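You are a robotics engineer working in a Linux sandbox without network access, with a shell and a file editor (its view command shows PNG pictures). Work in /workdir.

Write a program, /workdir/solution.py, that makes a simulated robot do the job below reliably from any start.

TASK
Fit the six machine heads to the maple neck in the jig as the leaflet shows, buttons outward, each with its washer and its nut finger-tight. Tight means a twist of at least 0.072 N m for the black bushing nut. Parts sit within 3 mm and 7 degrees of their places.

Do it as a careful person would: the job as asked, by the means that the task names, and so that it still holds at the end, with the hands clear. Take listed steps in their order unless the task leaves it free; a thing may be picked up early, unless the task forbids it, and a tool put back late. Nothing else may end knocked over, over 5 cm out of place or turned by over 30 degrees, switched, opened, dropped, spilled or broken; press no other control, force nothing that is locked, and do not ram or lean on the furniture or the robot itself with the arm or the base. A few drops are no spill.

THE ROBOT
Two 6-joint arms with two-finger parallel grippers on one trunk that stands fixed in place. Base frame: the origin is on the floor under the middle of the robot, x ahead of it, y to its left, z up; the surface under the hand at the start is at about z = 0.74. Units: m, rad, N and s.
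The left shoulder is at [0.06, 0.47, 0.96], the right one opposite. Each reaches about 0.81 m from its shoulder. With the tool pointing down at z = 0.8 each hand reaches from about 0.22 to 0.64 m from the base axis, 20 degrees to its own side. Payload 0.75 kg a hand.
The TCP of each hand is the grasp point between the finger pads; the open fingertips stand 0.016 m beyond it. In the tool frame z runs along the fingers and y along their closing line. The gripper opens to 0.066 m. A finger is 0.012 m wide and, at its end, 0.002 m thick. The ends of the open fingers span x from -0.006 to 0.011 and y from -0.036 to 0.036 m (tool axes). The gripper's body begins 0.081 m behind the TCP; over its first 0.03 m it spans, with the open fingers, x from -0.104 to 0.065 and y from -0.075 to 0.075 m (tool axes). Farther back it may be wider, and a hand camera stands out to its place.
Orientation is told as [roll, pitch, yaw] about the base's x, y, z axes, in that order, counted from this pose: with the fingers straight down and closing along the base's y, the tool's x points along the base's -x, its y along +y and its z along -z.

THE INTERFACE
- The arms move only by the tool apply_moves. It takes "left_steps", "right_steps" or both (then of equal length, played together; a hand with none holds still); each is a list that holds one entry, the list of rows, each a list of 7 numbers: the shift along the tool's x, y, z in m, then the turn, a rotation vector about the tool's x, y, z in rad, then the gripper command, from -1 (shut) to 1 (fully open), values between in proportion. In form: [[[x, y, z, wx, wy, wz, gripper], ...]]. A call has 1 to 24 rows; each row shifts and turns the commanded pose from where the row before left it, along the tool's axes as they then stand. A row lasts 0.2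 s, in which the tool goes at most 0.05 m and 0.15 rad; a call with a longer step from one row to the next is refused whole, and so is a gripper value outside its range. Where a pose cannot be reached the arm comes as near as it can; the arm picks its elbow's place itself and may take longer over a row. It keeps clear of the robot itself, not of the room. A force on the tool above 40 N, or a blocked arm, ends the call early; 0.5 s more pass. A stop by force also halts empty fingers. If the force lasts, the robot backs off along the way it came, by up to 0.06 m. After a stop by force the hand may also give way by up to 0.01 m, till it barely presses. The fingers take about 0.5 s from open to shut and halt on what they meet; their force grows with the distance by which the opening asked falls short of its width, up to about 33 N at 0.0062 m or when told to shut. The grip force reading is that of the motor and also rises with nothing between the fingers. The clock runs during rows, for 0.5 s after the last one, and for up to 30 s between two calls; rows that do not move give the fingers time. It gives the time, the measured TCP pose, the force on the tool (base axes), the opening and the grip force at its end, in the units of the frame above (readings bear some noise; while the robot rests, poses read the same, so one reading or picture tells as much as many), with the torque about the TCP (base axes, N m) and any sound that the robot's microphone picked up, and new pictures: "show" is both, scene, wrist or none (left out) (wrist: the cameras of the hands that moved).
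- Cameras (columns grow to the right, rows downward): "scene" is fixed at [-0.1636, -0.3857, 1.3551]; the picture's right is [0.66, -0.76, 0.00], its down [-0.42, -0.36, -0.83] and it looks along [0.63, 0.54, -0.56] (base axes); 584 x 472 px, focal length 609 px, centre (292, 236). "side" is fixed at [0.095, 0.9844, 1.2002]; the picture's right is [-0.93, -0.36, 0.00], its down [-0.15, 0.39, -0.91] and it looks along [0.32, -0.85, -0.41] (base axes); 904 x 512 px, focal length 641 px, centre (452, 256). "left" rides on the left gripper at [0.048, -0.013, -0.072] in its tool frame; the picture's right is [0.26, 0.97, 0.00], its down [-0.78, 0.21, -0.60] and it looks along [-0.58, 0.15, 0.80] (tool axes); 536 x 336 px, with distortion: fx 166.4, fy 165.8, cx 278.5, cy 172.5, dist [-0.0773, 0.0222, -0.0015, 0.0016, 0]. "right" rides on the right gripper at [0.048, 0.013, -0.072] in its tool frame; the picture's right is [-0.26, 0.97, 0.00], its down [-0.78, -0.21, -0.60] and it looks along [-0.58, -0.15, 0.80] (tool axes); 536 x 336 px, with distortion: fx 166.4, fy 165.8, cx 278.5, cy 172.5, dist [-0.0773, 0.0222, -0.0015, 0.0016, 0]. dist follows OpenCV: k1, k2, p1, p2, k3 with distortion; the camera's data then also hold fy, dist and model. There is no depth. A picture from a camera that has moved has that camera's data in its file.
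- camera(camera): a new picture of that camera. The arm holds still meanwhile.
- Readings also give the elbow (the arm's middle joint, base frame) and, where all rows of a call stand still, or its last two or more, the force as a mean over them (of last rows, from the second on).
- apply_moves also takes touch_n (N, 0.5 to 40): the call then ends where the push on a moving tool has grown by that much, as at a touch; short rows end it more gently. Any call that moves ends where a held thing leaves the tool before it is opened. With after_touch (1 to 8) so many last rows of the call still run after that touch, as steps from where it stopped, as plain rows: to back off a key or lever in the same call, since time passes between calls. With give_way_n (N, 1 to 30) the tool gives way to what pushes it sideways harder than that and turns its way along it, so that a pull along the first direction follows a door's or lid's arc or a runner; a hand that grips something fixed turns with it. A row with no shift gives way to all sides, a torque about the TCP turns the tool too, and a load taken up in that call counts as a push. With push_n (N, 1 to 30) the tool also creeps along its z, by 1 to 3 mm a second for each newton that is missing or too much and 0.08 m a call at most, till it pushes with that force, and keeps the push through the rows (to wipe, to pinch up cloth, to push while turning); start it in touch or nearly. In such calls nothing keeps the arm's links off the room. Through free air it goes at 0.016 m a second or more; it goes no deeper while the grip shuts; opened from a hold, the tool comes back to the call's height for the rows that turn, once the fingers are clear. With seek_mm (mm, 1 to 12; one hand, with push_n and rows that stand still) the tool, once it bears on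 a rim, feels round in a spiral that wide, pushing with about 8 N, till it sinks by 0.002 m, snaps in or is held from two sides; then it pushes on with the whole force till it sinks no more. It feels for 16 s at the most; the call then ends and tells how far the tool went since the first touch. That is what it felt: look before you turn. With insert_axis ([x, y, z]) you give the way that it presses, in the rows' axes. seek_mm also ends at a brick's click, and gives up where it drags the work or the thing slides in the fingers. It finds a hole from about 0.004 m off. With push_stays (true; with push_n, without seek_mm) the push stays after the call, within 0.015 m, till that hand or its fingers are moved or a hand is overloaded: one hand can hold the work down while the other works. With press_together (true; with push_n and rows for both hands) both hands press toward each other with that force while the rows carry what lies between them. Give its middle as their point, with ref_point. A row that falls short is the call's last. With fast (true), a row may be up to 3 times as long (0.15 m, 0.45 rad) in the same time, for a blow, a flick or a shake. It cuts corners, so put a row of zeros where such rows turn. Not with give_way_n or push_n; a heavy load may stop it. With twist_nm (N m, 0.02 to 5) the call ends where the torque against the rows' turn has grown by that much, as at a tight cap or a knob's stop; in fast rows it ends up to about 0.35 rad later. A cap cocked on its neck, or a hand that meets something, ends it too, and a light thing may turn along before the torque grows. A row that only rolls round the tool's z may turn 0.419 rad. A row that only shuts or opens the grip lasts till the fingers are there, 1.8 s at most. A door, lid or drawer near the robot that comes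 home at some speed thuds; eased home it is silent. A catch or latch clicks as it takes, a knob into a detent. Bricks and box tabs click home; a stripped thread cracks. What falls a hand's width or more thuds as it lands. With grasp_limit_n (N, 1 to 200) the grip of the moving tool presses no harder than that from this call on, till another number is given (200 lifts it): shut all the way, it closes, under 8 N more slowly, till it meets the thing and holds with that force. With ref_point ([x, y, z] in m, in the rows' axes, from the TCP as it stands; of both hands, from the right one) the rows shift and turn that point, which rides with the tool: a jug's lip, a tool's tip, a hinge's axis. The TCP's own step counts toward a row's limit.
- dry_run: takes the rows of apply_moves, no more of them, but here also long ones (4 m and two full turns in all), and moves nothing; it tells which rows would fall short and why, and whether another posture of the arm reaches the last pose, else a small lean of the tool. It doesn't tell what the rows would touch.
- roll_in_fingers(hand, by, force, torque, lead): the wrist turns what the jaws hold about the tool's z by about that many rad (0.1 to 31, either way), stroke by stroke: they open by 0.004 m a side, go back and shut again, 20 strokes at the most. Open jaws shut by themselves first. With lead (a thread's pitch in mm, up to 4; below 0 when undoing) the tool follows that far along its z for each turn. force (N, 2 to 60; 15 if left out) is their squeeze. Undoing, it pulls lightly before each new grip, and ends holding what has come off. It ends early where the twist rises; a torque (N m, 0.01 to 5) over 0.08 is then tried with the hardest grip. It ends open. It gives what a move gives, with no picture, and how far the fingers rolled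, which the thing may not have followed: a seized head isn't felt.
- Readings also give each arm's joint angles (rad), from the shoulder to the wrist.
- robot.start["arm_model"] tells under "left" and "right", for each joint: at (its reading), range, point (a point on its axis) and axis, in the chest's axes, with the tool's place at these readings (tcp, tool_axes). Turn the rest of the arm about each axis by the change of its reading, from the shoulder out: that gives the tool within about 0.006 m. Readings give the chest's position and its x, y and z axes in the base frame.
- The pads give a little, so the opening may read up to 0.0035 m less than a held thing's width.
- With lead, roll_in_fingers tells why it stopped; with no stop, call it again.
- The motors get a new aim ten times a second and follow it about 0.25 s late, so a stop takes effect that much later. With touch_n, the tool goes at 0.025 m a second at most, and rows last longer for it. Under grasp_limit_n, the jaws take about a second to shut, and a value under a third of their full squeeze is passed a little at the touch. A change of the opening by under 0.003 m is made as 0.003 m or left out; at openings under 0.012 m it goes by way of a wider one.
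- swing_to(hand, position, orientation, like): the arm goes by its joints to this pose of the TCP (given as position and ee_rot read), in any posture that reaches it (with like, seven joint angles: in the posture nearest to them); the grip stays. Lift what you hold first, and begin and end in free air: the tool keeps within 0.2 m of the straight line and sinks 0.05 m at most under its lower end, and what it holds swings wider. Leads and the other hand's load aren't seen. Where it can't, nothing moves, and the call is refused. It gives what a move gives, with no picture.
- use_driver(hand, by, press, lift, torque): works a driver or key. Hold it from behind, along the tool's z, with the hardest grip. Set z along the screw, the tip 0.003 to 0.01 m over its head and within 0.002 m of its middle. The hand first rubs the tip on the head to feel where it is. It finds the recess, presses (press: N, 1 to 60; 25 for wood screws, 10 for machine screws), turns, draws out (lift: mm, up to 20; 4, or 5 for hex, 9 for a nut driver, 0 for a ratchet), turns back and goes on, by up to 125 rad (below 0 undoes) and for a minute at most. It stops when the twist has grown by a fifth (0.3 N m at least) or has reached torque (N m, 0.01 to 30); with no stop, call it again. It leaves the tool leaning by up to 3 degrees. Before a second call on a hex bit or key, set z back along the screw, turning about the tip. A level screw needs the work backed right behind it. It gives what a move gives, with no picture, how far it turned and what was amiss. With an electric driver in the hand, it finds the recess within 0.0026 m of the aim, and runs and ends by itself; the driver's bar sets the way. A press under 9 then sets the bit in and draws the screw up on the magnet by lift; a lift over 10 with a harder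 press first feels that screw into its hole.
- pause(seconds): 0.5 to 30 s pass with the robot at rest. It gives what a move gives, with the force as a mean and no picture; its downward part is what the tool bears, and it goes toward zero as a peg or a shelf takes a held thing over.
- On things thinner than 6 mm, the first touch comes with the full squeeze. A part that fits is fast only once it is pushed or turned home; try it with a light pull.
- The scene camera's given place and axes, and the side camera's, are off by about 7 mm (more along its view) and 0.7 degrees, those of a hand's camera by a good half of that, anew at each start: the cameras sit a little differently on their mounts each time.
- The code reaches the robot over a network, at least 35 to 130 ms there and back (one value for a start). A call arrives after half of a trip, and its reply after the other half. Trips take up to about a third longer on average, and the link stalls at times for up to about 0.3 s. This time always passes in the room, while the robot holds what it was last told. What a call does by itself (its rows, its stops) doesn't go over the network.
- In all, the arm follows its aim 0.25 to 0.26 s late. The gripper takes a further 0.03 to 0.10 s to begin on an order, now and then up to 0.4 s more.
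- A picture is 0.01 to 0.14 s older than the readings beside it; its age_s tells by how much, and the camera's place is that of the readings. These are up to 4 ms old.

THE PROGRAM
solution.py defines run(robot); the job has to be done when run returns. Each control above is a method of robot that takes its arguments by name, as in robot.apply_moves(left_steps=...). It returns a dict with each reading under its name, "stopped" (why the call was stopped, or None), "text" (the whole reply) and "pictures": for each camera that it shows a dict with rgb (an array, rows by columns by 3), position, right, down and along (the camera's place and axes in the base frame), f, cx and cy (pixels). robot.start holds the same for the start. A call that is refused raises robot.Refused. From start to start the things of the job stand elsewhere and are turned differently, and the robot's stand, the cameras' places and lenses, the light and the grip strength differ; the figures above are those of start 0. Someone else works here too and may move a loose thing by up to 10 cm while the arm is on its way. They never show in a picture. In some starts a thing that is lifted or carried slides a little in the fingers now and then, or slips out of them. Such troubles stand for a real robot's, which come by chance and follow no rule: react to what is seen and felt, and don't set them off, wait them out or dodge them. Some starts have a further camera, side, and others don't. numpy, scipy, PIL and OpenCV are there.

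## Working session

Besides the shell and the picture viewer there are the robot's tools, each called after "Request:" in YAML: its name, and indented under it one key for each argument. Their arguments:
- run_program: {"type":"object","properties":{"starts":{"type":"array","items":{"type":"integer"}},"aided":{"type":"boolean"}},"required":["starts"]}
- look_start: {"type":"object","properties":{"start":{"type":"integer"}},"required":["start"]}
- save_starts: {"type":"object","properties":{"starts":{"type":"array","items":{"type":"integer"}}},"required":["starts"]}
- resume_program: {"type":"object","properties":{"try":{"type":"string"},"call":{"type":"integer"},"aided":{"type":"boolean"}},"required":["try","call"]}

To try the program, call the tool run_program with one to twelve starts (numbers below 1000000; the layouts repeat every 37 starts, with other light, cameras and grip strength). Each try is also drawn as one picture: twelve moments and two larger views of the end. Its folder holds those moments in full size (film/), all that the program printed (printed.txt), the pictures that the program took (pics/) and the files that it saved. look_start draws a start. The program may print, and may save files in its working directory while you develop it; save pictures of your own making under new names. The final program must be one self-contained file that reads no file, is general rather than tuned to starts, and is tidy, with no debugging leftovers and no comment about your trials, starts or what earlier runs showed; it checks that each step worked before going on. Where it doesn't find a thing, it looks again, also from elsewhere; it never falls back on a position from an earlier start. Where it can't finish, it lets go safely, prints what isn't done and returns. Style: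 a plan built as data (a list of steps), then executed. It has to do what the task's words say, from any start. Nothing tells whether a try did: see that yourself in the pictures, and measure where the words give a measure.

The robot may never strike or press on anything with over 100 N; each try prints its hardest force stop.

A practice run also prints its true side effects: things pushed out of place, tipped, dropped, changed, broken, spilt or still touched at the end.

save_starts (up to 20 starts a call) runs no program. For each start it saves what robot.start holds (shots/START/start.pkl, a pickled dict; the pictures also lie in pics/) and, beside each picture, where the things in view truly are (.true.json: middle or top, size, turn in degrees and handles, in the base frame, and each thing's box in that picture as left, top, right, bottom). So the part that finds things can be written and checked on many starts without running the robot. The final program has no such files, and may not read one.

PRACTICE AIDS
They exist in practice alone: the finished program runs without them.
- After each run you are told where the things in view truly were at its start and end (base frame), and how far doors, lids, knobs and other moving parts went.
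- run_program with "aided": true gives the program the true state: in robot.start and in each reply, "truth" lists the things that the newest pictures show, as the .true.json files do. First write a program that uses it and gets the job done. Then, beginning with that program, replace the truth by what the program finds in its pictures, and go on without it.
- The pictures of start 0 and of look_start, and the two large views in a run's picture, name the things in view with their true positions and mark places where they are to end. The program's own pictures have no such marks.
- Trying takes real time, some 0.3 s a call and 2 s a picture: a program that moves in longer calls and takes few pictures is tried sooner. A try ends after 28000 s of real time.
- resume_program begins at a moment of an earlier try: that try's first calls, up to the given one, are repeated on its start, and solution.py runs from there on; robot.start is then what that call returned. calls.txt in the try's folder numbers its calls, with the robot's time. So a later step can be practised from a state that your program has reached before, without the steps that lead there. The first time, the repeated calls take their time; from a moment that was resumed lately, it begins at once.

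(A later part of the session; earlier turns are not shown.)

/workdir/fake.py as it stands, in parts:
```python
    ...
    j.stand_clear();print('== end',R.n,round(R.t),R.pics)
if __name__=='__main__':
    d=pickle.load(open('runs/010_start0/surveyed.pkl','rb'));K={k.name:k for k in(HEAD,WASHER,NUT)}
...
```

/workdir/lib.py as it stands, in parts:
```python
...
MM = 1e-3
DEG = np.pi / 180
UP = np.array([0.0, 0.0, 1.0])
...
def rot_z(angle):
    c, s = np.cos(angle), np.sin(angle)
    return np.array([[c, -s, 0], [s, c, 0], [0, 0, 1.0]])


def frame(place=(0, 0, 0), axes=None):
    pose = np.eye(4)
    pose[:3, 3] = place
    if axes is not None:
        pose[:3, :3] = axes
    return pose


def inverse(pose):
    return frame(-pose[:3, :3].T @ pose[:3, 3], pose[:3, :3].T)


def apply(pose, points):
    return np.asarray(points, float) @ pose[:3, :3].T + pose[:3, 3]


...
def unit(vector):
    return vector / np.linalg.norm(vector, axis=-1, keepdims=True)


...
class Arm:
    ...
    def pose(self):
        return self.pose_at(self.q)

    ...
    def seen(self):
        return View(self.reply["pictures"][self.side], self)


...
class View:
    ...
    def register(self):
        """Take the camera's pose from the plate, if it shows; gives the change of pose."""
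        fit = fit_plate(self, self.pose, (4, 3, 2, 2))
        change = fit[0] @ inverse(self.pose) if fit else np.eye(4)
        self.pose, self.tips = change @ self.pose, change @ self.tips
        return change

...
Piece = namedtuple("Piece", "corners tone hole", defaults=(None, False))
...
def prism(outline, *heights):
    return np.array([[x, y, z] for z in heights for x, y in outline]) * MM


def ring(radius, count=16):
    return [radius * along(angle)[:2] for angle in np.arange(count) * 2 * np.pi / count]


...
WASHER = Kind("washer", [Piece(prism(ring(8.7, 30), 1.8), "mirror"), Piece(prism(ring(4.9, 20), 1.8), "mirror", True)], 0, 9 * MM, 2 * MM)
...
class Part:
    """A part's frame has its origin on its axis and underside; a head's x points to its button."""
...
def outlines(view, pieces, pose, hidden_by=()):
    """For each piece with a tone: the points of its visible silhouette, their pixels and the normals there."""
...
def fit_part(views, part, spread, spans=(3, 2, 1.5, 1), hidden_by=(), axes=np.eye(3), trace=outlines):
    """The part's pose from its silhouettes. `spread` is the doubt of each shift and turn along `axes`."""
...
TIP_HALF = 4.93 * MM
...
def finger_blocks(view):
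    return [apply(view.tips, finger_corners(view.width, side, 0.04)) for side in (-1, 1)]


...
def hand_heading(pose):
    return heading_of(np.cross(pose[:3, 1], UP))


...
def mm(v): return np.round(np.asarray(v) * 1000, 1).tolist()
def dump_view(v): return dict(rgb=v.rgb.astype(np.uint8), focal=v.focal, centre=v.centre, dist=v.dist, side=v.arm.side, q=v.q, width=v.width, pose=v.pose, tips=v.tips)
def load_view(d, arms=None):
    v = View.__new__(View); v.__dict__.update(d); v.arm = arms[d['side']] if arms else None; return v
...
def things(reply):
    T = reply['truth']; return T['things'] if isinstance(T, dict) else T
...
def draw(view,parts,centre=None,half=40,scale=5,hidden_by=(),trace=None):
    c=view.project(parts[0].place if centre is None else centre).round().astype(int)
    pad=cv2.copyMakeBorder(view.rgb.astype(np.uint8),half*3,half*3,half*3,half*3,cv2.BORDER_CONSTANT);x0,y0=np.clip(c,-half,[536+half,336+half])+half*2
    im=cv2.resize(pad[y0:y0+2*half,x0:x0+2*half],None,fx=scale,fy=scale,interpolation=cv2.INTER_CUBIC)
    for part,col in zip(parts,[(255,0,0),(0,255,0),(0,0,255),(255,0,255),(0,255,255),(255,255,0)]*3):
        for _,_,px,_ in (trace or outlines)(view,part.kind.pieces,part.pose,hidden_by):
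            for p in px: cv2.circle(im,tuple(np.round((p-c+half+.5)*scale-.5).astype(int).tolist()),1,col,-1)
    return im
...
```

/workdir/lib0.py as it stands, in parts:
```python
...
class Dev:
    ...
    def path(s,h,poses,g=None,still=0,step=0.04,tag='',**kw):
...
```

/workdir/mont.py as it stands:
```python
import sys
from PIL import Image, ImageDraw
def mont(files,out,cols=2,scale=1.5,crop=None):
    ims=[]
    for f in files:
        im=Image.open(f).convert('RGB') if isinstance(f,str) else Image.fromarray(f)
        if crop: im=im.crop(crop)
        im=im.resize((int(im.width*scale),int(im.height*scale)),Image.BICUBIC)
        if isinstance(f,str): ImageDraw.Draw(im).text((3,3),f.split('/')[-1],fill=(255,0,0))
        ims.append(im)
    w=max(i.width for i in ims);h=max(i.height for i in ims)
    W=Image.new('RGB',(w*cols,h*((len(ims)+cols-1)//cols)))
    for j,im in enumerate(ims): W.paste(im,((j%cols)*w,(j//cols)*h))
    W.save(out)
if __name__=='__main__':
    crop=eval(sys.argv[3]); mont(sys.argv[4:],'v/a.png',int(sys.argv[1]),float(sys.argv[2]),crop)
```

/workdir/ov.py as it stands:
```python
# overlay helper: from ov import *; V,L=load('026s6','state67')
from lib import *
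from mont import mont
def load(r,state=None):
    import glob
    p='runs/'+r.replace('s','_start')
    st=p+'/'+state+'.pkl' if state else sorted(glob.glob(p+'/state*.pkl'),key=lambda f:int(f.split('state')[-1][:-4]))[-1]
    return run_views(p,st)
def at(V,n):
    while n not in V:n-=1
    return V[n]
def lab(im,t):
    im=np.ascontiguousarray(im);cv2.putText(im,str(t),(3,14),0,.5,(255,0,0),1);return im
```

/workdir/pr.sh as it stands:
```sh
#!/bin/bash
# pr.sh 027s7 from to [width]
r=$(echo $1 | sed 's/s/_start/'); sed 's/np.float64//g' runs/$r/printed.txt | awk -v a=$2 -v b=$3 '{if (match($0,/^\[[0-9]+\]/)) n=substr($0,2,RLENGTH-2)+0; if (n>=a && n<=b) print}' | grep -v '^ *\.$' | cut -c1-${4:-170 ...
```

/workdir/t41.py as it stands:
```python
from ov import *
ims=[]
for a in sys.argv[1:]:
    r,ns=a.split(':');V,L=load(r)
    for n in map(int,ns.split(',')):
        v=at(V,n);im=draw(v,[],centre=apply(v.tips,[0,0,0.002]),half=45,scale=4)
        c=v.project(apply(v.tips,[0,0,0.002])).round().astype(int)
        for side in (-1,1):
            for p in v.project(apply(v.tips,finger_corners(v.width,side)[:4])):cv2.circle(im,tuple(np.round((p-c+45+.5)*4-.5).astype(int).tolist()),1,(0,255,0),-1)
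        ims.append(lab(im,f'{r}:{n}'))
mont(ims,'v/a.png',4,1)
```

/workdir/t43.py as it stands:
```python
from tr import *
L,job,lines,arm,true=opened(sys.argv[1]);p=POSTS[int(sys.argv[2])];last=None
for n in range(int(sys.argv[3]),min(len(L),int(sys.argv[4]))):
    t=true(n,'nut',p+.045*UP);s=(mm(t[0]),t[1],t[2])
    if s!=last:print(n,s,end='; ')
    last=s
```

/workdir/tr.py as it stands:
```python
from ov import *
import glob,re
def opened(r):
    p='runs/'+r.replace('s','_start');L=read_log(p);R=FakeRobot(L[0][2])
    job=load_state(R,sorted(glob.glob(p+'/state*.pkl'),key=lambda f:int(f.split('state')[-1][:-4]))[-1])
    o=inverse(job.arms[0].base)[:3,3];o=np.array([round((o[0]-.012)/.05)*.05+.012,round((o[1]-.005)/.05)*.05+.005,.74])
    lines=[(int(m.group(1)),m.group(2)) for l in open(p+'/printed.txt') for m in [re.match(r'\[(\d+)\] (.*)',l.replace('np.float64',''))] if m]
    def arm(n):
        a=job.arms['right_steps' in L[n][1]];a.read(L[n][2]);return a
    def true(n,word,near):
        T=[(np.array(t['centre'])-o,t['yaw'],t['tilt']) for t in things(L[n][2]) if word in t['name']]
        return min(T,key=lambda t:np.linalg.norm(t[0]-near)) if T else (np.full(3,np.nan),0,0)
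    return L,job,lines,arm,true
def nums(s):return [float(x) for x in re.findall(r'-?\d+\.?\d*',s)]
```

```bash
cd /workdir; cat > t44.py <<'E'
from tr import *
L,job,lines,arm,true=opened(sys.argv[1])
for n in map(int,sys.argv[2:]):
    print(n,[(t['name'][:6],mm(true(n,t['name'],apply(job.arms[0].base,t['centre']))[0]),t['yaw'],t['tilt']) for t in things(L[n][2]) if abs(apply(job.arms[0].base,t['centre'])[0])<.05 and abs(apply(job.arms[0].base,t['centre'])[1])<.3])
E
python3 t44.py 027s31 1033 1176 1243; python3 t43.py 027s31 5 1125 1248 | cut -c1-1800; python3 t41.py 027s31:1033,1176,1243; ./pr.sh 027s31 330 660 150 | grep -a 'on post\|==\|pressed'
```

```text
1033 [('maple ', [1.0, 238.0, 41.0], -90.0, 1), ('black ', [-38.0, 41.0, 35.0], 90.0, 0), ('steel ', [-22.0, 41.0, 44.0], 143.0, 1), ('black ', [37.0, -42.0, 35.0], -90.0, 0), ('steel ', [-22.0, 0.0, 44.0], 176.0, 1), ('black ', [-37.0, 4.0, 39.0], 71.0, 6), ('steel ', [22.0, 41.0, 43.0], 114.0, 1), ('black ', [37.0, -1.0, 39.0], -91.0, 1), ('steel ', [22.0, -43.0, 44.0], 58.0, 1), ('black ', [-39.0, -43.0, 40.0], 90.0, 2), ('steel ', [21.0, -1.0, 43.0], 32.0, 1), ('black ', [37.0, 42.0, 35.0], -90.0, 0), ('steel ', [-23.0, -43.0, 44.0], 53.0, 1), ('black ', [-23.0, -43.0, 54.0], 93.0, 2), ('black ', [22.0, 41.0, 50.0], 137.0, 0), ('black ', [-19.0, 43.0, 80.0], -150.0, 0)]
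1176 [('maple ', [1.0, 240.0, 41.0], -90.0, 1), ('black ', [-37.0, 43.0, 39.0], 85.0, 1), ('steel ', [-21.0, 42.0, 43.0], -128.0, 1), ('black ', [38.0, -42.0, 36.0], -90.0, 0), ('steel ', [-23.0, 0.0, 44.0], 175.0, 1), ('black ', [-38.0, 3.0, 39.0], 82.0, 3), ('steel ', [22.0, 42.0, 43.0], 117.0, 1), ('black ', [37.0, 1.0, 39.0], -91.0, 1), ('steel ', [21.0, -42.0, 44.0], 57.0, 1), ('black ', [-38.0, -40.0, 38.0], 85.0, 7), ('steel ', [20.0, 1.0, 43.0], 33.0, 1), ('black ', [38.0, 42.0, 36.0], -90.0, 0), ('steel ', [-22.0, -41.0, 44.0], 50.0, 1), ('black ', [-23.0, -39.0, 52.0], 88.0, 7), ('black ', [22.0, 42.0, 50.0], 137.0, 0), ('black ', [-21.0, 42.0, 48.0], -156.0, 1)]
1243 [('maple ', [-2.0, 238.0, 38.0], -89.0, 0), ('black ', [-38.0, 43.0, 36.0], 86.0, 0), ('steel ', [-23.0, 42.0, 40.0], -147.0, 0), ('black ', [38.0, -42.0, 35.0], -90.0, 0), ('steel ', [-22.0, -1.0, 40.0], -163.0, 0), ('black ', [-37.0, 0.0, 35.0], 90.0, 0), ('steel ', [21.0, 42.0, 40.0], 85.0, 0), ('black ', [38.0, 0.0, 36.0], -90.0, 0), ('steel ', [23.0, -42.0, 40.0], 56.0, 0), ('black ', [-37.0, -42.0, 35.0], 90.0, 0), ('steel ', [21.0, 0.0, 40.0], 34.0, 0), ('black ', [38.0, 42.0, 35.0], -90.0, 0), ('steel ', [-21.0, -43.0, 40.0], 55.0, 0), ('black ', [-21.0, -42.0, 50.0], 93.0, 0), ('black ', [22.0, 42.0, 50.0], 137.0, 0), ('black ', [-22.0, 42.0, 44.0], -155.0, 0)]
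1125 ([-21.0, 41.0, 48.0], 49.0, 0); 1126 ([-21.0, 41.0, 48.0], -61.0, 3); 1127 ([-22.0, 42.0, 48.0], -55.0, 0); 1128 ([-21.0, 42.0, 48.0], -56.0, 1); 1129 ([-21.0, 42.0, 48.0], -56.0, 0); 1130 ([-22.0, 42.0, 48.0], -47.0, 1); 1131 ([-22.0, 43.0, 48.0], -167.0, 2); 1132 ([-22.0, 43.0, 48.0], -163.0, 0); 1133 ([-21.0, 42.0, 48.0], -163.0, 1); 1134 ([-21.0, 42.0, 48.0], -163.0, 0); 1137 ([-22.0, 42.0, 48.0], -163.0, 0); 1138 ([-21.0, 41.0, 48.0], -163.0, 2); 1139 ([-21.0, 41.0, 48.0], 78.0, 1); 1140 ([-22.0, 41.0, 48.0], 81.0, 0); 1141 ([-21.0, 42.0, 48.0], 81.0, 0); 1142 ([-20.0, 41.0, 48.0], 84.0, 2); 1143 ([-20.0, 41.0, 48.0], 1.0, 1); 1144 ([-21.0, 41.0, 48.0], -7.0, 1); 1145 ([-21.0, 41.0, 48.0], -14.0, 1); 1146 ([-21.0, 41.0, 48.0], -13.0, 0); 1147 ([-21.0, 42.0, 48.0], -13.0, 0); 1149 ([-21.0, 42.0, 48.0], -14.0, 0); 1150 ([-21.0, 43.0, 48.0], -15.0, 1); 1151 ([-21.0, 43.0, 48.0], -19.0, 0); 1152 ([-21.0, 43.0, 48.0], -25.0, 0); 1153 ([-21.0, 43.0, 48.0], -33.0, 0); 1154 ([-21.0, 42.0, 48.0], -40.0, 0); 1155 ([-21.0, 42.0, 48.0], -48.0, 0); 1156 ([-21.0, 42.0, 48.0], -55.0, 0); 1157 ([-21.0, 42.0, 48.0], -63.0, 0); 1158 ([-21.0, 42.0, 48.0], -70.0, 0); 1159 ([-21.0, 42.0, 48.0], -78.0, 0); 1160 ([-21.0, 42.0, 48.0], -85.0, 0); 1161 ([-21.0, 42.0, 48.0], -93.0, 0); 1162 ([-21.0, 42.0, 48.0], -100.0, 0); 1163 ([-21.0, 42.0, 48.0], -107.0, 1); 1164 ([-21.0, 42.0, 48.0], -115.0, 1); 1165 ([-21.0, 42.0, 48.0], -122.0, 1); 1166 ([-21.0, 42.0, 48.0], -122.0, 0); 1167 ([-21.0, 42.0, 48.0], -122.0, 1); 1168 ([-21.0, 41.0, 48.0], -126.0, 0); 1169 ([-21.0, 41.0, 48.0], -141.0, 1); 1170 ([-21.0, 42.0, 48.0], -149.0, 0); 1171 ([-21.0, 42.0, 48.0], -156.0, 1); 1173 ([-21.0, 42.0, 48.0], -156.0, 0); 1174 ([-21.0, 42.0, 48.0], -156.0, 1); 1180 ([-21.0, 42.0, 48.0], -156.0, 0); 118
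[347] == align the neck 774
[372] == fit washer 1 839
[394]   on post washer [0.7, -0.5, 38.0] 5 0.93 ([15.6, -29.5, 41.3], 68.0, 0)
[394] == fit washer 2 876
[421]   on post washer [0.6, -0.1, 38.1] 2 0.9 ([14.9, 13.5, 41.3], 68.0, 0)
[421] == fit washer 3 911
[458]   on post washer [-0.3, 0.1, 38.0] -9 0.43 ([15.3, 54.5, 46.3], 109.0, 35)
[464]   pressed [0.0, -1.2, 40.7] [ 0.1  2.9 -0.3]
[467]   on post washer [-0.9, 0.6, 37.9] -7 0.94 ([14.2, 55.5, 41.3], 113.0, 0)
[467] == fit washer 4 976
[482] == recover 1007
[482] == fit washer 4 1007
[500]   on post washer [0.8, -0.0, 38.0] -12 0.86 ([-28.4, -29.2, 41.3], 67.0, 0)
[500] == fit washer 5 1042
[532]   on post washer [-0.6, 0.6, 37.9] -14 0.7 ([-29.1, 12.8, 41.3], 157.0, 0)
[545]   pressed [0.6, -0.6, 40.5] [-0.1  2.  -0.9]
[548]   on post washer [0.8, -0.1, 38.1] 16 0.84 ([-29.1, 12.8, 41.3], 157.0, 0)
[548] == fit washer 6 1119
[577]   on post washer [-0.8, -0.0, 37.9] 2 0.61 ([-28.7, 53.8, 46.3], 163.0, 32)
[584]   pressed [0.0, -0.5, 40.0] [ 0.2  2.4 -0.8]
[587]   on post washer [-1.0, 0.6, 37.9] -4 0.8 ([-29.7, 54.8, 41.3], 143.0, 0)
[587] == start nut 1 1180
[628] == start nut 2 1239
[658] == tighten nut 2 1286
```

View /workdir/v/a.png

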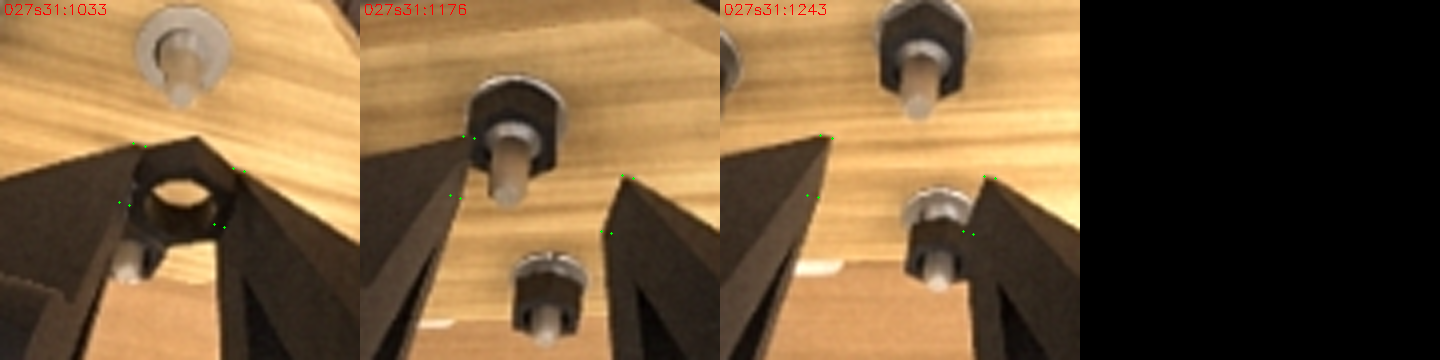

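```bash
cd /workdir; python3 t42.py washer | cut -c1-190
```

```text
s 4 seated [-0.0, 0.0, 40.0]
347 r t 0 w16.0 cz 7.1 est-c[5.9, 0.3, 0.0] true-c[5.9, -0.2, 1.9] | [20.5, -44.6] est[5.6, 0.0, -0.2] true[6.9, 0.4, 1.7] q0.87
366 r t 6 w15.6 cz-0.5 est-c[4.8, -1.1, -0.0] true-c[5.0, -2.3, 1.5] | [23.2, 1.4] est[1.6, -0.0, -0.2] true[2.3, 0.7, 1.4] q0.94
398 r t18 w15.6 cz-0.5 est-c[1.7, -1.1, -0.0] true-c[2.9, -0.6, 1.5] | [25.0, 42.0] est[2.1, 0.0, 0.0] true[3.1, 0.1, 1.0] q0.84
437 r t30 w15.6 cz-0.3 est-c[0.9, 0.2, -0.1] true-c[2.5, 0.2, 1.3] | [-21.1, -37.8] est[-0.4, 0.0, -0.4] true[1.7, 0.1, 0.6] q0.82
465 r t 0 w17.1 cz-0.5 est-c[4.1, -0.9, -0.0] true-c[4.0, 0.0, 1.5] | [-22.5, -1.1] est[4.2, 0.0, -0.3] true[4.8, 0.0, 1.2] q0.89
493 r t18 w15.6 cz-0.3 est-c[1.4, 0.2, 0.0] true-c[0.9, 0.5, 1.3] | [-20.1, 42.4] est[1.6, 0.1, -0.5] true[2.4, 0.5, 1.4] q0.93
s 11 seated [-36.0, 8.0, 47.0]
334 r t 6 w15.7 cz-0.1 est-c[4.7, 0.1, -0.0] true-c[4.9, -0.4, 1.1] | [23.0, -42.2] est[3.8, -0.1, 0.4] true[3.8, 0.2, 1.8] q0.78
357 r t18 w15.7 cz 0.1 est-c[1.0, 0.1, -0.1] true-c[1.7, 0.0, 0.9] | [25.1, 2.4] est[0.5, 0.0, 0.2] true[1.5, -0.2, 0.9] q0.74
381 l t24 w15.7 cz 0.1 est-c[0.3, -0.0, -0.0] true-c[0.7, -0.7, 0.9] | [26.4, 41.0] est[0.2, -0.0, 0.1] true[1.2, -0.0, 0.7] q0.85
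417 r t 0 w15.7 cz 7.8 est-c[4.5, 0.0, 0.0] true-c[5.7, 0.4, 1.2] | [-23.0, -43.3] est[5.0, 0.0, 0.2] true[5.2, 0.1, 0.6] q0.82
435 r t18 w15.4 cz 8.0 est-c[1.0, -0.6, -0.0] true-c[0.2, -0.1, 1.0]
453 r t18 w15.7 cz 0.2 est-c[0.9, 0.0, -0.1] true-c[1.2, 0.9, 0.8] | [-18.7, 1.9] est[1.0, -0.0, 0.1] true[2.4, -0.2, 0.2] q0.9
490 r t18 w15.4 cz 0.2 est-c[0.2, 0.6, -0.1] true-c[0.2, 0.2, 0.8] | [-15.5, 45.6] est[-1.0, 0.1, 0.1] true[0.0, 0.6, 0.2] q1.0
s 12 seated [-0.5, 0.0, 40.0]
469 r t 0 w16.9 cz-0.0 est-c[4.6, 0.1, -0.1] true-c[5.3, 0.2, 1.0] | [23.1, -42.2] est[4.5, 0.1, 0.0] true[4.9, 0.4, 0.6] q0.82
494 r t 6 w15.9 cz-0.1 est-c[3.9, -0.8, -0.0] true-c[3.9, -1.2, 1.1] | [27.3, 1.8] est[3.5, 0.0, 0.2] true[3.9, 0.7, 0.6] q0.85
521 r t18 w15.8 cz 0.3 est-c[-0.2, -0.1, -0.0] true-c[-0.4, -0.4, 0.7] | [26.6, 44.6] est[-1.0, -0.0, 0.2] true[-0.4, 0.2, 1.1] q0.87
544 r t 0 w15.9 cz 7.7 est-c[4.9, -0.5, 0.0] true-c[5.1, -0.7, 1.3] | [-22.6, -41.8] est[5.2, 0.0, -0.1] true[5.2, -0.1, 0.6] q0.89
565 r t30 w15.8 cz 0.4 est-c[0.3, 0.5, -0.1] true-c[0.6, 0.8, 0.6] | [-20.7, 0.1] est[0.7, 0.1, -0.3] true[2.0, 0.1, 0.5] q0.64
598 r t18 w15.8 cz 0.3 est-c[0.5, 1.6, -0.1] true-c[0.8, 1.6, 0.7]
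625 r t 6 w15.9 cz 0.0 est-c[3.8, -0.0, -0.0] true-c[4.3, -0.2, 1.0] | [-17.5, 43.3] est[3.8, 0.1, 0.1] true[4.0, 0.1, 0.9] q0.87
s 17 seated [-0.0, -1.0, 40.0]
335 r t24 w 0.0 cz-0.0 est-c[1.5, 0.8, 0.0] true-c[0.7, 0.9, 1.0]
362 r t18 w15.8 cz-0.5 est-c[0.4, 0.2, -0.0] true-c[-0.3, 0.5, 1.5] | [26.5, -40.6] est[-0.0, -0.0, -0.1] true[0.8, 0.3, 1.8] q0.71
405 r t30 w15.5 cz-0.1 est-c[-0.2, 0.3, -0.1] true-c[-0.5, 0.2, 1.1] | [25.4, 1.6] est[-1.5, -0.0, -0.3] true[-0.1, 0.2, 0.9] q0.9
434 l t36 w15.8 cz 0.5 est-c[1.1, 1.1, -0.1] true-c[3.4, 1.1, 0.5] | [26.5, 41.1] est[0.8, -0.0, 0.7] true[3.2, 0.5, 0.8] q0.9
489 r t36 w15.5 cz 8.2 est-c[0.4, 0.4, 0.0] true-c[0.6, -0.2, 0.8] | [27.2, 45.5] est[-0.7, 0.0, 0.3] true[0.0, 0.2, 1.2] q1.0
525 r t12 w15.8 cz 7.6 est-c[1.0, -0.6, 0.0] true-c[0.7, -0.8, 1.4] | [-17.6, -37.9] est[-0.0, 0.1, 0.0] true[0.0, -0.1, 1.9] q1.0
554 r t18 w15.5 cz 8.0 est-c[0.2, -1.6, -0.1] true-c[-0.2, -2.4, 1.0] | [-16.8, 3.3] est[-0.4, 0.0, 0.1] true[0.0, 0.1, 1.4] q0.96
s 20 seated [-0.0, 0.0, 40.0]
317 r t 0 w15.9 cz-0.3 est-c[5.0, -0.6, -0.0] true-c[5.5, 0.3, 1.3] | [22.4, -43.1] est[5.3, 0.1, -0.4] true[5.3, 0.0, 0.4] q0.81
347 l t 6 w15.9 cz 1.7 est-c[2.6, 1.4, -0.1] true-c[4.0, 1.4, -0.7] | [26.3, -1.9] est[2.2, -0.0, -0.5] true[3.2, 0.0, -1.2] q0.71
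377 l t 0 w17.0 cz 1.5 est-c[4.9, 0.3, -0.1] true-c[5.9, 0.3, -0.5] | [23.5, 41.0] est[4.2, -0.0, -0.2] true[5.3, -0.1, -1.2] q0.74
400 l t 6 w15.9 cz 1.6 est-c[2.8, -0.5, 0.0] true-c[4.0, 0.1, -0.6] | [-19.0, -42.9] est[3.1, -0.1, -0.4] true[3.9, 0.1, -1.0] q0.71
429 l t12 w12.3 cz 1.1 est-c[1.9, -0.7, -0.0] true-c[4.3, 0.1, -0.1]
441 l t12 w15.7 cz 1.0 est-c[1.6, -0.6, -0.0] true-c[3.6, 0.7, 0.0]
465 r t 6 w15.9 cz 0.0 est-c[-1.9, 2.3, 3.4] true-c[-0.6, 2.0, 5.0] | [-127.4, 35.5] est[2.6, -0.0, 0.9] true[0.6, 0.2, 5.6] q0.63
484 r t 0 w15.9 cz-0.1 est-c[4.1, -0.0, -0.1] true-c[4.6, -0.3, 1.1] | [-19.9, 0.2] est[2.9, -0.0, 0.2] true[3.2, -0.1, 0.8] q0.78
521 l t12 w15.7 cz 1.3 est-c[1.5, -0.1, -0.0] true-c[2.6, 0.8, -0.3]
535 l t12 w15.7 cz 1.2 est-c[1.2, 0.7, -0.1] true-c[2.1, 1.9, -0.2]
573 l t12 w15.7 cz 1.2 est-c[2.6, -0.2, -0.1] true-c[4.2, 0.7, -0.2]
607 l t12 w15.9 cz 1.0 est-c[1.0, -0.6, -0.1] true-c[2.1, 0.4, -0.0] | [-19.9, 39.5] est[2.2, -0.2, -0.9] true[3.5, -0.6, -1.3] q0.68
s 22 seated [0.0, 0.0, 40.0]
346 r t18 w15.6 cz 0.5 est-c[1.0, 1.2, -0.0] true-c[0.8, 0.1, 0.5] | [27.0, -38.9] est[1.0, 0.1, 0.3] true[2.3, 0.5, 1.0] q0.78
391 l t24 w15.6 cz 0.2 est-c[1.6, 0.3, -0.1] true-c[3.2, 0.0, 0.8] | [26.0, -0.4] est[1.5, -0.1, 0.2] true[4.2, 0.2, 1.7] q0.9
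449 l t24 w13.4 cz 0.5 est-c[1.1, 1.2, -0.1] true-c[2.5, 1.6, 0.5]
462 r t24 w15.6 cz 0.7 est-c[0.8, -0.4, -0.0] true-c[1.8, -1.5, 0.3] | [27.3, 2.2] est[0.6, 0.1, 0.6] true[2.1, 0.7, 1.3] q0.82
501 l t18 w15.6 cz-1.1 est-c[2.0, -1.5, -0.2] true-c[2.5, -0.1, 2.1] | [26.8, 40.1] est[0.3, -0.1, 0.1] true[2.8, -0.5, 1.1] q0.85
536 l t24 w15.6 cz 0.1 est-c[0.4, -1.5, -0.1] true-c[0.8, -0.4, 0.9] | [-17.8, -45.4] est[-0.5, -0.2, -0.5] true[2.3, -0.0, 1.1] q0.66
568 l t18 w15.8 cz 0.1 est-c[1.5, -0.1, -0.0] true-c[3.3, 0.6, 0.9] | [-17.9, -1.0] est[1.9, -0.1, 0.5] true[4.4, -0.1, 2.0] q0.7
s 25 seated [0.5, 0.0, 40.0]
375 r t30 w15.6 cz 2.2 est-c[0.2, -1.0, -0.3] true-c[1.5, -1.9, -1.2] | [24.5, -38.8] est[0.5, 0.1, 0.2] true[2.7, 0.5, -0.5] q0.83
396 l t36 w15.6 cz 0.7 est-c[-0.1, 0.6, 0.0] true-c[2.1, 0.8, 0.3] | [25.5, -1.9] est[-2.7, 0.0, -0.0] true[1.9, 0.4, 0.7] q0.67
448 l t36 w13.5 cz-0.1 est-c[1.6, -1.1, -0.1] true-c[2.8, -0.8, 1.1]
464 l t36 w 0.0 cz 0.1 est-c[0.6, -0.4, -0.1] true-c[2.7, 0.4, 0.9]
477 l t36 w 0.0 cz 0.3 est-c[0.2, -0.8, -0.2] true-c[2.3, 0.3, 0.7]
490 l t36 w15.6 cz 0.0 est-c[1.4, 1.3, -0.1] true-c[3.5, 2.1, 1.0]
515 l t36 w15.6 cz 0.3 est-c[0.4, 0.8, -0.2] true-c[2.3, 2.2, 0.7] | [27.0, -2.2] est[-1.2, 0.0, -0.2] true[2.5, 0.4, 0.5] q0.7
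554 l t24 w16.8 cz 0.2 est-c[-0.0, 1.1, -0.2] true-c[0.5, 1.6, 0.8] | [26.9, 40.1] est[0.4, -0.1, -0.1] true[2.7, 0.3, 1.3] q0.7
588 r t24 w15.6 cz 1.0 est-c[0.8, -0.7, -1.0] true-c[0.1, -1.7, -0.0] | [-20.4, -40.2] est[0.5, 0.1, -2.0] true[1.0, 0.2, -0.7] q0.83
657 l t24 w15.6 cz-0.5 est-c[2.0, 0.2, -0.1] true-c[1.6, -0.0, 1.5] | [-19.2, -1.7] est[1.0, -0.0, -0.4] true[2.8, 0.4, 0.6] q0.69
s 27 seated [-0.0, -1.0, 40.0]
323 r t30 w15.6 cz 0.6 est-c[0.3, 0.5, -0.1] true-c[1.1, -0.1, 0.4] | [25.8, -40.8] est[0.1, 0.0, -0.0] true[1.1, -0.3, 0.5] q0.9
362 l t36 w 0.4 cz 1.0 est-c[0.1, -1.1, -0.1] true-c[1.9, -0.1, 0.0]
385 l t36 w 0.0 cz 0.8 est-c[0.6, 0.6, -0.1] true-c[2.1, 1.2, 0.2]
404 l t36 w 0.0 cz 0.8 est-c[0.7, 0.8, -0.1] true-c[2.3, 0.6, 0.2]
418 r t36 w15.8 cz 0.4 est-c[0.3, 0.8, -0.1] true-c[1.2, 0.8, 0.6] | [25.9, 1.9] est[1.0, 0.0, -0.1] true[2.7, -0.0, 0.3] q0.84
442 l t30 w11.6 cz 0.7 est-c[0.4, -0.6, -0.0] true-c[1.6, -0.5, 0.3]
458 l t30 w15.8 cz 0.7 est-c[0.5, -0.2, -0.0] true-c[1.8, 0.6, 0.3] | [26.3, 41.4] est[-0.6, -0.0, -0.2] true[2.1, 0.4, -0.2] q0.8
484 r t18 w15.6 cz 8.5 est-c[0.5, -1.0, -0.1] true-c[0.3, -1.5, 0.5] | [-19.6, -40.5] est[0.4, 0.0, -0.5] true[1.3, -0.1, 0.5] q0.89
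506 l t36 w15.8 cz 0.7 est-c[-0.3, 0.7, -0.1] true-c[0.9, 1.6, 0.3] | [-19.7, -1.1] est[-1.4, -0.0, -0.6] true[1.2, -0.1, 0.4] q0.69
603 l t30 w15.8 cz 1.0 est-c[0.9, -0.5, -0.1] true-c[2.3, -0.3, -0.0] | [-18.5, -1.3] est[-0.2, -0.1, -0.3] true[2.3, 0.2, -0.2] q0.72
s 31 seated [-0.5, 0.0, 40.0]
383 r t18 w15.6 cz 0.2 est-c[2.2, 0.5, -0.1] true-c[2.4, 0.1, 0.8] | [25.7, -40.8] est[1.9, 0.0, -0.1] true[2.7, 0.2, 1.1] q0.83
404 r t24 w15.8 cz 0.3 est-c[-0.0, -0.3, -0.1] true-c[0.6, -0.3, 0.7] | [24.2, 3.7] est[0.1, -0.0, -0.1] true[2.2, -0.3, 0.4] q0.79
437 l t18 w15.8 cz 0.2 est-c[0.8, 0.6, -0.0] true-c[1.7, 1.6, 0.8] | [25.6, 38.9] est[1.7, -0.0, 0.4] true[3.8, 0.2, 1.0] q0.91
478 r t12 w 0.0 cz 0.3 est-c[1.9, 0.5, -0.1] true-c[1.9, -0.4, 0.7]
489 r t12 w15.8 cz 0.4 est-c[3.2, 0.3, -0.1] true-c[2.4, 0.1, 0.6] | [-19.0, -39.1] est[1.5, 0.1, 0.0] true[2.1, 0.0, 1.4] q0.94
512 l t18 w15.5 cz 0.4 est-c[1.2, 0.3, -0.1] true-c[1.4, 1.1, 0.6] | [-17.7, -3.7] est[1.2, -0.0, 0.4] true[2.7, 0.3, 0.8] q0.78
562 l t12 w15.8 cz 0.5 est-c[1.5, -0.1, -0.0] true-c[0.8, 1.5, 0.5] | [-19.3, 39.2] est[0.8, -0.1, -0.2] true[2.6, 0.0, 1.5] q0.79
```

```bash
cd /workdir; cat > t45.py <<'E'
from tr import *
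rows=[]
for s in (4,11,12,17,20,22,25,27,31):
    L,job,lines,arm,true=opened(f'027s{s}')
    for i,(n,l) in enumerate(lines):
        if l.startswith('carry'):kind=l.split()[1];kind='head' if kind=='machine' else kind
        if l.startswith('  gripped'):
            a=arm(n-1);P=a.pose;h=hand_heading(P);tilt=np.arccos(-P[2,2]);est=apply(arm(n).pose,np.array(nums(l)[1:4])*MM)
            t,yaw,_=true(n-1,kind,est)
            if kind=='head':continue
            d=t-est-UP*{'nut':3.5*MM,'washer':1*MM}[kind]
            if np.linalg.norm(d)<.006:rows.append((s,kind,'pick',a.side,tilt,h,est,d))
        if l.startswith('  in hand') and kind!='head':
            a=arm(n);P=a.pose;est=np.array(nums(l)[8:11])*MM;t,_,_=true(n,kind,est);d=t-est-UP*{'nut':3.5*MM,'washer':1*MM}[kind]
            if np.linalg.norm(d)<.007 and est[2]>.06:rows.append((s,kind,'hand',a.side,np.arccos(-P[2,2]),hand_heading(P),est,d))
pickle.dump(rows,open('v/bias.pkl','wb'))
for kind in('nut','washer'):
  for where in('pick','hand'):
    for side in('right','left'):
      for lo,hi in((0,14),(14,50)):
        R=[r for r in rows if r[1:4]==(kind,where,side) and lo<=r[4]/DEG<hi]
        if R:
            D=np.array([rot_z(r[5]).T@r[7] for r in R]);print(kind,where,side,lo,len(R),'along/side/z',mm(D.mean(0)),'sd',mm(D.std(0)),'world',mm(np.mean([r[7] for r in R],0)))
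for s in (4,11,12,17,20,22,25,27,31):
    L,job,lines,arm,true=opened(f'027s{s}');print(s,[(mm(a.errors[6:9]),mm(a.errors[9:12])) for a in job.arms])
E
python3 t45.py
```

```text
nut pick right 0 6 along/side/z [-0.2, 0.1, -0.3] sd [0.4, 0.4, 0.1] world [-0.1, -0.2, -0.3]
nut pick right 14 2 along/side/z [0.4, -0.2, -0.3] sd [0.0, 0.5, 0.2] world [0.3, 0.1, -0.3]
nut pick left 0 5 along/side/z [0.7, 0.2, -1.3] sd [0.6, 0.4, 0.8] world [0.2, -0.3, -1.3]
nut pick left 14 3 along/side/z [1.0, 0.4, -0.6] sd [0.3, 0.5, 0.3] world [0.1, 0.1, -0.6]
nut hand right 0 6 along/side/z [0.3, -0.1, -0.3] sd [0.4, 0.2, 0.5] world [0.1, 0.3, -0.3]
nut hand right 14 2 along/side/z [1.2, -0.3, 0.4] sd [0.5, 0.4, 0.6] world [-0.3, 1.2, 0.4]
nut hand left 0 4 along/side/z [0.7, -0.5, -0.4] sd [0.4, 0.4, 1.0] world [0.6, -0.5, -0.4]
nut hand left 14 3 along/side/z [1.5, -0.5, -0.5] sd [0.8, 0.4, 0.6] world [1.3, -0.9, -0.5]
washer pick right 0 15 along/side/z [0.3, -0.2, 0.2] sd [0.5, 0.6, 0.3] world [0.0, -0.3, 0.2]
washer pick right 14 24 along/side/z [0.2, -0.2, -0.2] sd [0.7, 0.5, 0.5] world [0.3, -0.1, -0.2]
washer pick left 0 10 along/side/z [1.2, 0.8, -1.1] sd [0.8, 0.5, 0.3] world [-0.5, -0.6, -1.1]
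washer pick left 14 24 along/side/z [1.3, 0.5, -0.2] sd [0.7, 0.6, 0.5] world [1.0, 0.5, -0.2]
washer hand right 0 13 along/side/z [0.4, 0.1, -0.1] sd [0.4, 0.3, 0.6] world [0.2, 0.4, -0.1]
washer hand right 14 21 along/side/z [1.2, 0.1, -0.1] sd [0.6, 0.4, 0.7] world [0.7, 1.0, -0.1]
washer hand left 0 5 along/side/z [1.1, -0.0, -1.3] sd [0.4, 0.2, 0.9] world [0.8, -0.8, -1.3]
washer hand left 14 15 along/side/z [2.5, 0.2, -0.2] sd [0.8, 0.3, 0.5] world [2.0, -1.6, -0.2]
4 [([2.6, 2.9, -5.9], [-1.3, -0.0, -2.5]), ([1.4, -1.3, -5.6], [-3.4, -2.2, 0.8])]
11 [([1.6, -0.7, -1.1], [6.4, 3.5, -4.4]), ([-2.1, 2.8, 4.1], [-2.4, -0.0, 1.0])]
12 [([-2.1, 3.4, -9.9], [1.9, 2.0, -1.6]), ([-1.8, 4.3, -1.1], [3.3, -3.3, 3.9])]
17 [([-0.6, 2.2, -4.5], [7.9, 3.6, 10.5]), ([3.6, -3.5, -3.8], [1.5, -15.9, 23.7])]
20 [([-8.0, 2.4, -6.1], [-2.0, 6.7, -14.5]), ([2.0, 2.1, 6.9], [3.6, 1.2, 1.2])]
22 [([0.5, -2.5, 5.9], [-2.1, 1.0, -2.3]), ([0.8, -1.2, -1.5], [-1.0, -0.2, 5.4])]
25 [([-1.2, -3.9, 2.5], [7.4, -0.2, -7.1]), ([4.8, 0.1, 0.6], [3.9, 5.3, -2.9])]
27 [([-1.3, 1.1, -3.2], [-5.0, -6.2, 0.1]), ([1.4, 0.4, -6.9], [-8.0, 4.2, 5.4])]
31 [([-0.2, 2.7, -1.0], [4.1, 2.4, -1.2]), ([3.0, 2.7, -0.9], [3.1, -3.2, 0.8])]
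```

```bash
cd /workdir; cat ov.py; cat > t46.py <<'E'
from tr import *
rows=[]
for s in (4,11,12,17,20,22,23,25,27,31):
    L,job,lines,arm,true=opened(f'027s{s}')
    for i,(n,l) in enumerate(lines):
        if l.startswith('  at seat'):
            a=arm(n);v=a.seen();P=a.pose.copy();c0=v.pose[:3,3].copy();ch=v.register()
            if np.allclose(ch,np.eye(4)):continue
            H=rot_z(hand_heading(P)).T
            rows.append((s,a.side,np.arccos(-P[2,2])/DEG,H@(v.pose[:3,3]-c0),H@(v.tips[:3,3]-P[:3,3])))
for side in('right','left'):
    for lo,hi in((0,14),(14,50)):
        R=[r for r in rows if r[1]==side and lo<=r[2]<hi]
        if R:print(side,lo,len(R),'camera',mm(np.mean([r[3] for r in R],0)),mm(np.std([r[3] for r in R],0)),'tips',mm(np.mean([r[4] for r in R],0)),mm(np.std([r[4] for r in R],0)))
E
python3 t46.py
```

```text
# overlay helper: from ov import *; V,L=load('026s6','state67')
from lib import *
from mont import mont
def load(r,state=None):
    import glob
    p='runs/'+r.replace('s','_start')
    st=p+'/'+state+'.pkl' if state else sorted(glob.glob(p+'/state*.pkl'),key=lambda f:int(f.split('state')[-1][:-4]))[-1]
    return run_views(p,st)
def at(V,n):
    while n not in V:n-=1
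    return V[n]
def lab(im,t):
    im=np.ascontiguousarray(im);cv2.putText(im,str(t),(3,14),0,.5,(255,0,0),1);return im
right 0 15 camera [0.2, 0.2, 0.1] [0.3, 0.4, 0.5] tips [0.2, 0.1, 0.2] [0.3, 0.2, 0.4]
right 14 11 camera [0.1, 0.2, -0.1] [0.2, 0.2, 0.2] tips [0.2, 0.2, -0.0] [0.2, 0.2, 0.2]
left 0 10 camera [0.9, 0.1, 0.4] [0.4, 0.2, 0.5] tips [0.8, 0.1, 0.3] [0.6, 0.2, 0.6]
left 14 25 camera [0.4, 0.0, 0.0] [0.6, 0.4, 0.4] tips [0.5, 0.0, 0.2] [0.7, 0.4, 0.4]
```

```bash
cd /workdir; cat > t47.py <<'E'
from tr import *
ims=[]
for a in sys.argv[1:]:
    r,ns=a.split(':');L,job,lines,arm,true=opened(r)
    for n0 in map(int,ns.split(',')):
        n,l=[(n,l) for n,l in lines if n>=n0 and l.startswith('  in hand')][0]
        v=arm(n).seen();est=np.array(nums(l)[8:11])*MM;t=true(n,'washer',est)
        im=draw(v,[Part(WASHER,frame(est))],half=30,scale=6,hidden_by=finger_blocks(v))
        ims.append(lab(im,f'{r}:{n} tilt {t[2]} rot {nums(l)[3:6]}'))
mont(ims,'v/a.png',4,1)
E
python3 t47.py 027s25:396,515,554 027s22:391,536 027s27:458,506 027s17:434
```

```text
(no output)
```

View /workdir/v/a.png

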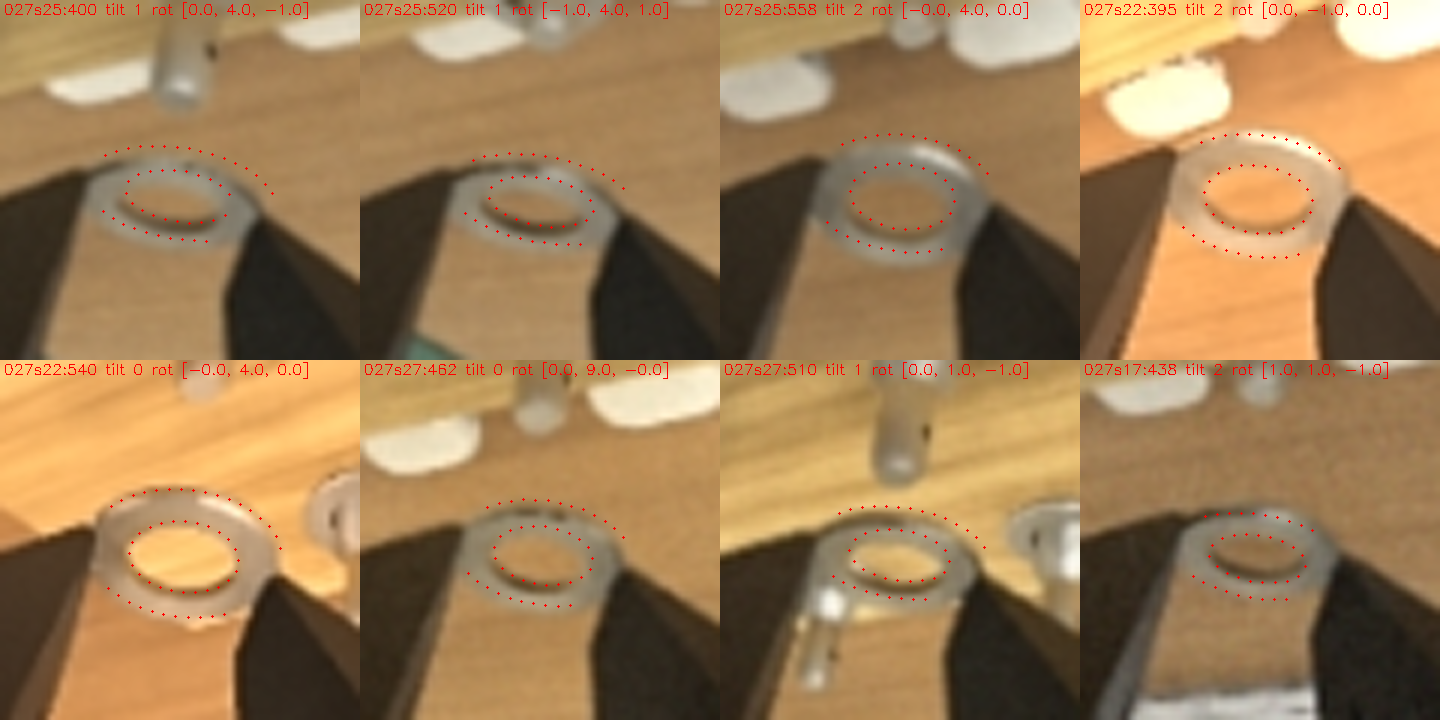

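```bash
cd /workdir; cat > t48.py <<'E'
from tr import *
def top_edges(view, pieces, pose, hidden_by=()):
    for tone, points, pixels, normals in outlines(view, pieces, pose, hidden_by):
        outward = unit(points * [1, 1, 0]) * np.where(np.hypot(*points[:, :2].T) > 7 * MM, 1, -1)[:, None]
        sharp = outward @ pose[:3, :3].T @ unit(view.pose[:3, 3] - pose[:3, 3]) < LIM
        if sharp.any():
            yield tone, points[sharp], pixels[sharp], normals[sharp]
if not os.path.exists('v/wv.pkl'):
  D=[]
  for s in (4,11,12,17,20,22,25,27,31):
    L,job,lines,arm,true=opened(f'027s{s}')
    for i,(n,l) in enumerate(lines):
        if l.startswith('carry'):kind=l.split()[1]
        if l.startswith('  gripped') and kind=='washer':
            v=arm(n-1).seen();c=apply(v.tips,[TIP_HALF,0,0]);t=true(n-1,kind,c)
            m=[m for m,x in lines[:i] if x.startswith('  hover')][-1];vh=arm(m).seen();th=true(m,kind,c)
            row=dict(s=s,n=n,near=dump_view(v),t=t,hover=dump_view(vh),th=th,grip=arm(n).pose,w=nums(l)[0],held=np.array(nums(l)[1:4])*MM)
            nxt=[(m,x) for m,x in lines[i+1:i+8] if x.startswith('  in hand') or x.startswith('carry')]
            if nxt and nxt[0][1].startswith('  in'):
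                m=nxt[0][0];v=arm(m).seen();row['hand']=dump_view(v)
                T=[]
                for k in range(m,m+2):
                    P=arm(k).pose;T.append(apply(inverse(P),true(k,kind,P[:3,3])[0]))
                row['tin']=np.mean(T,0)
            D.append(row)
  pickle.dump(D,open('v/wv.pkl','wb'))
D=pickle.load(open('v/wv.pkl','rb'))
def report(name,rows):
    print(name,end=': ')
    for side in('right','left'):
        for lo,hi in((0,14),(14,50)):
            E=np.array([r[2] for r in rows if r[0]==side and lo<=r[1]<hi]);print(side[0],lo,len(E),mm(E.mean(0)[:2]),'±',mm(E.std(0)[0]),end=' | ')
    print()
if __name__=='__main__':
  for LIM,R,r,z in((9,8.7,4.9,1.8),(.15,8.7,4.9,1.8),(.15,9,5.15,1.8),(.15,9,5.15,2.0),(.15,9,5.15,1.5)):
    W=WASHER._replace(pieces=[Piece(prism(ring(R,30),z),'mirror'),Piece(prism(ring(r,20),z),'mirror',True)])
    for key,tk in(('near','t'),('hover','th')):
        rows=[]
        for d in D:
            v=load_view(d[key]);t,_,tl=d[tk]
            if tl>3:continue
            p=frame([t[0],t[1],0.008*(t[2]>.005)])
            f=fit_part([v],Part(W,p),np.r_[3*MM,3*MM,1e-6,.002,.002,.01],(2,1.5,1),trace=top_edges,hidden_by=finger_blocks(v))
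            if f.quality>.5:rows.append((d[key]['side'],np.arccos(-v.tips[2,2])/DEG,rot_z(hand_heading(v.tips)).T@(p[:3,3]-f.place)))
        report(f'{LIM} {R} {r} {z} {key}',rows)
E
python3 t48.py
```

```text
9 8.7 4.9 1.8 near: r 0 14 [0.3, -0.2] ± 0.5 | r 14 24 [-0.0, -0.2] ± 0.7 | l 0 10 [0.4, 0.6] ± 0.7 | l 14 24 [0.9, 0.5] ± 0.7 | 
9 8.7 4.9 1.8 hover: r 0 14 [0.2, -0.3] ± 0.5 | r 14 24 [-0.0, -0.2] ± 0.6 | l 0 10 [0.1, 0.5] ± 0.5 | l 14 24 [0.7, 0.4] ± 0.6 | 
0.15 8.7 4.9 1.8 near: r 0 14 [0.2, -0.2] ± 0.5 | r 14 24 [-0.1, -0.2] ± 0.7 | l 0 10 [0.3, 0.6] ± 0.6 | l 14 24 [0.7, 0.4] ± 0.7 | 
0.15 8.7 4.9 1.8 hover: r 0 14 [0.2, -0.2] ± 0.5 | r 14 24 [-0.1, -0.2] ± 0.6 | l 0 10 [0.0, 0.5] ± 0.5 | l 14 24 [0.5, 0.4] ± 0.6 | 
0.15 9 5.15 1.8 near: r 0 14 [0.3, -0.2] ± 0.5 | r 14 24 [-0.0, -0.2] ± 0.7 | l 0 10 [0.5, 0.5] ± 0.7 | l 14 23 [0.8, 0.3] ± 0.7 | 
0.15 9 5.15 1.8 hover: r 0 14 [0.3, -0.3] ± 0.5 | r 14 24 [-0.1, -0.2] ± 0.5 | l 0 10 [0.1, 0.5] ± 0.5 | l 14 23 [0.6, 0.3] ± 0.6 | 
0.15 9 5.15 2.0 near: r 0 14 [0.5, -0.1] ± 0.4 | r 14 24 [0.3, -0.2] ± 0.7 | l 0 10 [0.6, 0.5] ± 0.6 | l 14 23 [1.1, 0.3] ± 0.7 | 
0.15 9 5.15 2.0 hover: r 0 14 [0.4, -0.3] ± 0.5 | r 14 24 [0.1, -0.2] ± 0.5 | l 0 10 [0.2, 0.5] ± 0.5 | l 14 23 [0.8, 0.3] ± 0.6 | 
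0.15 9 5.15 1.5 near: r 0 14 [0.1, -0.1] ± 0.5 | r 14 24 [-0.4, -0.1] ± 0.7 | l 0 10 [0.3, 0.4] ± 0.7 | l 14 24 [0.3, 0.3] ± 0.7 | 
0.15 9 5.15 1.5 hover: r 0 14 [0.1, -0.2] ± 0.6 | r 14 24 [-0.3, -0.1] ± 0.5 | l 0 10 [-0.1, 0.4] ± 0.5 | l 14 24 [0.3, 0.3] ± 0.6 | 
```

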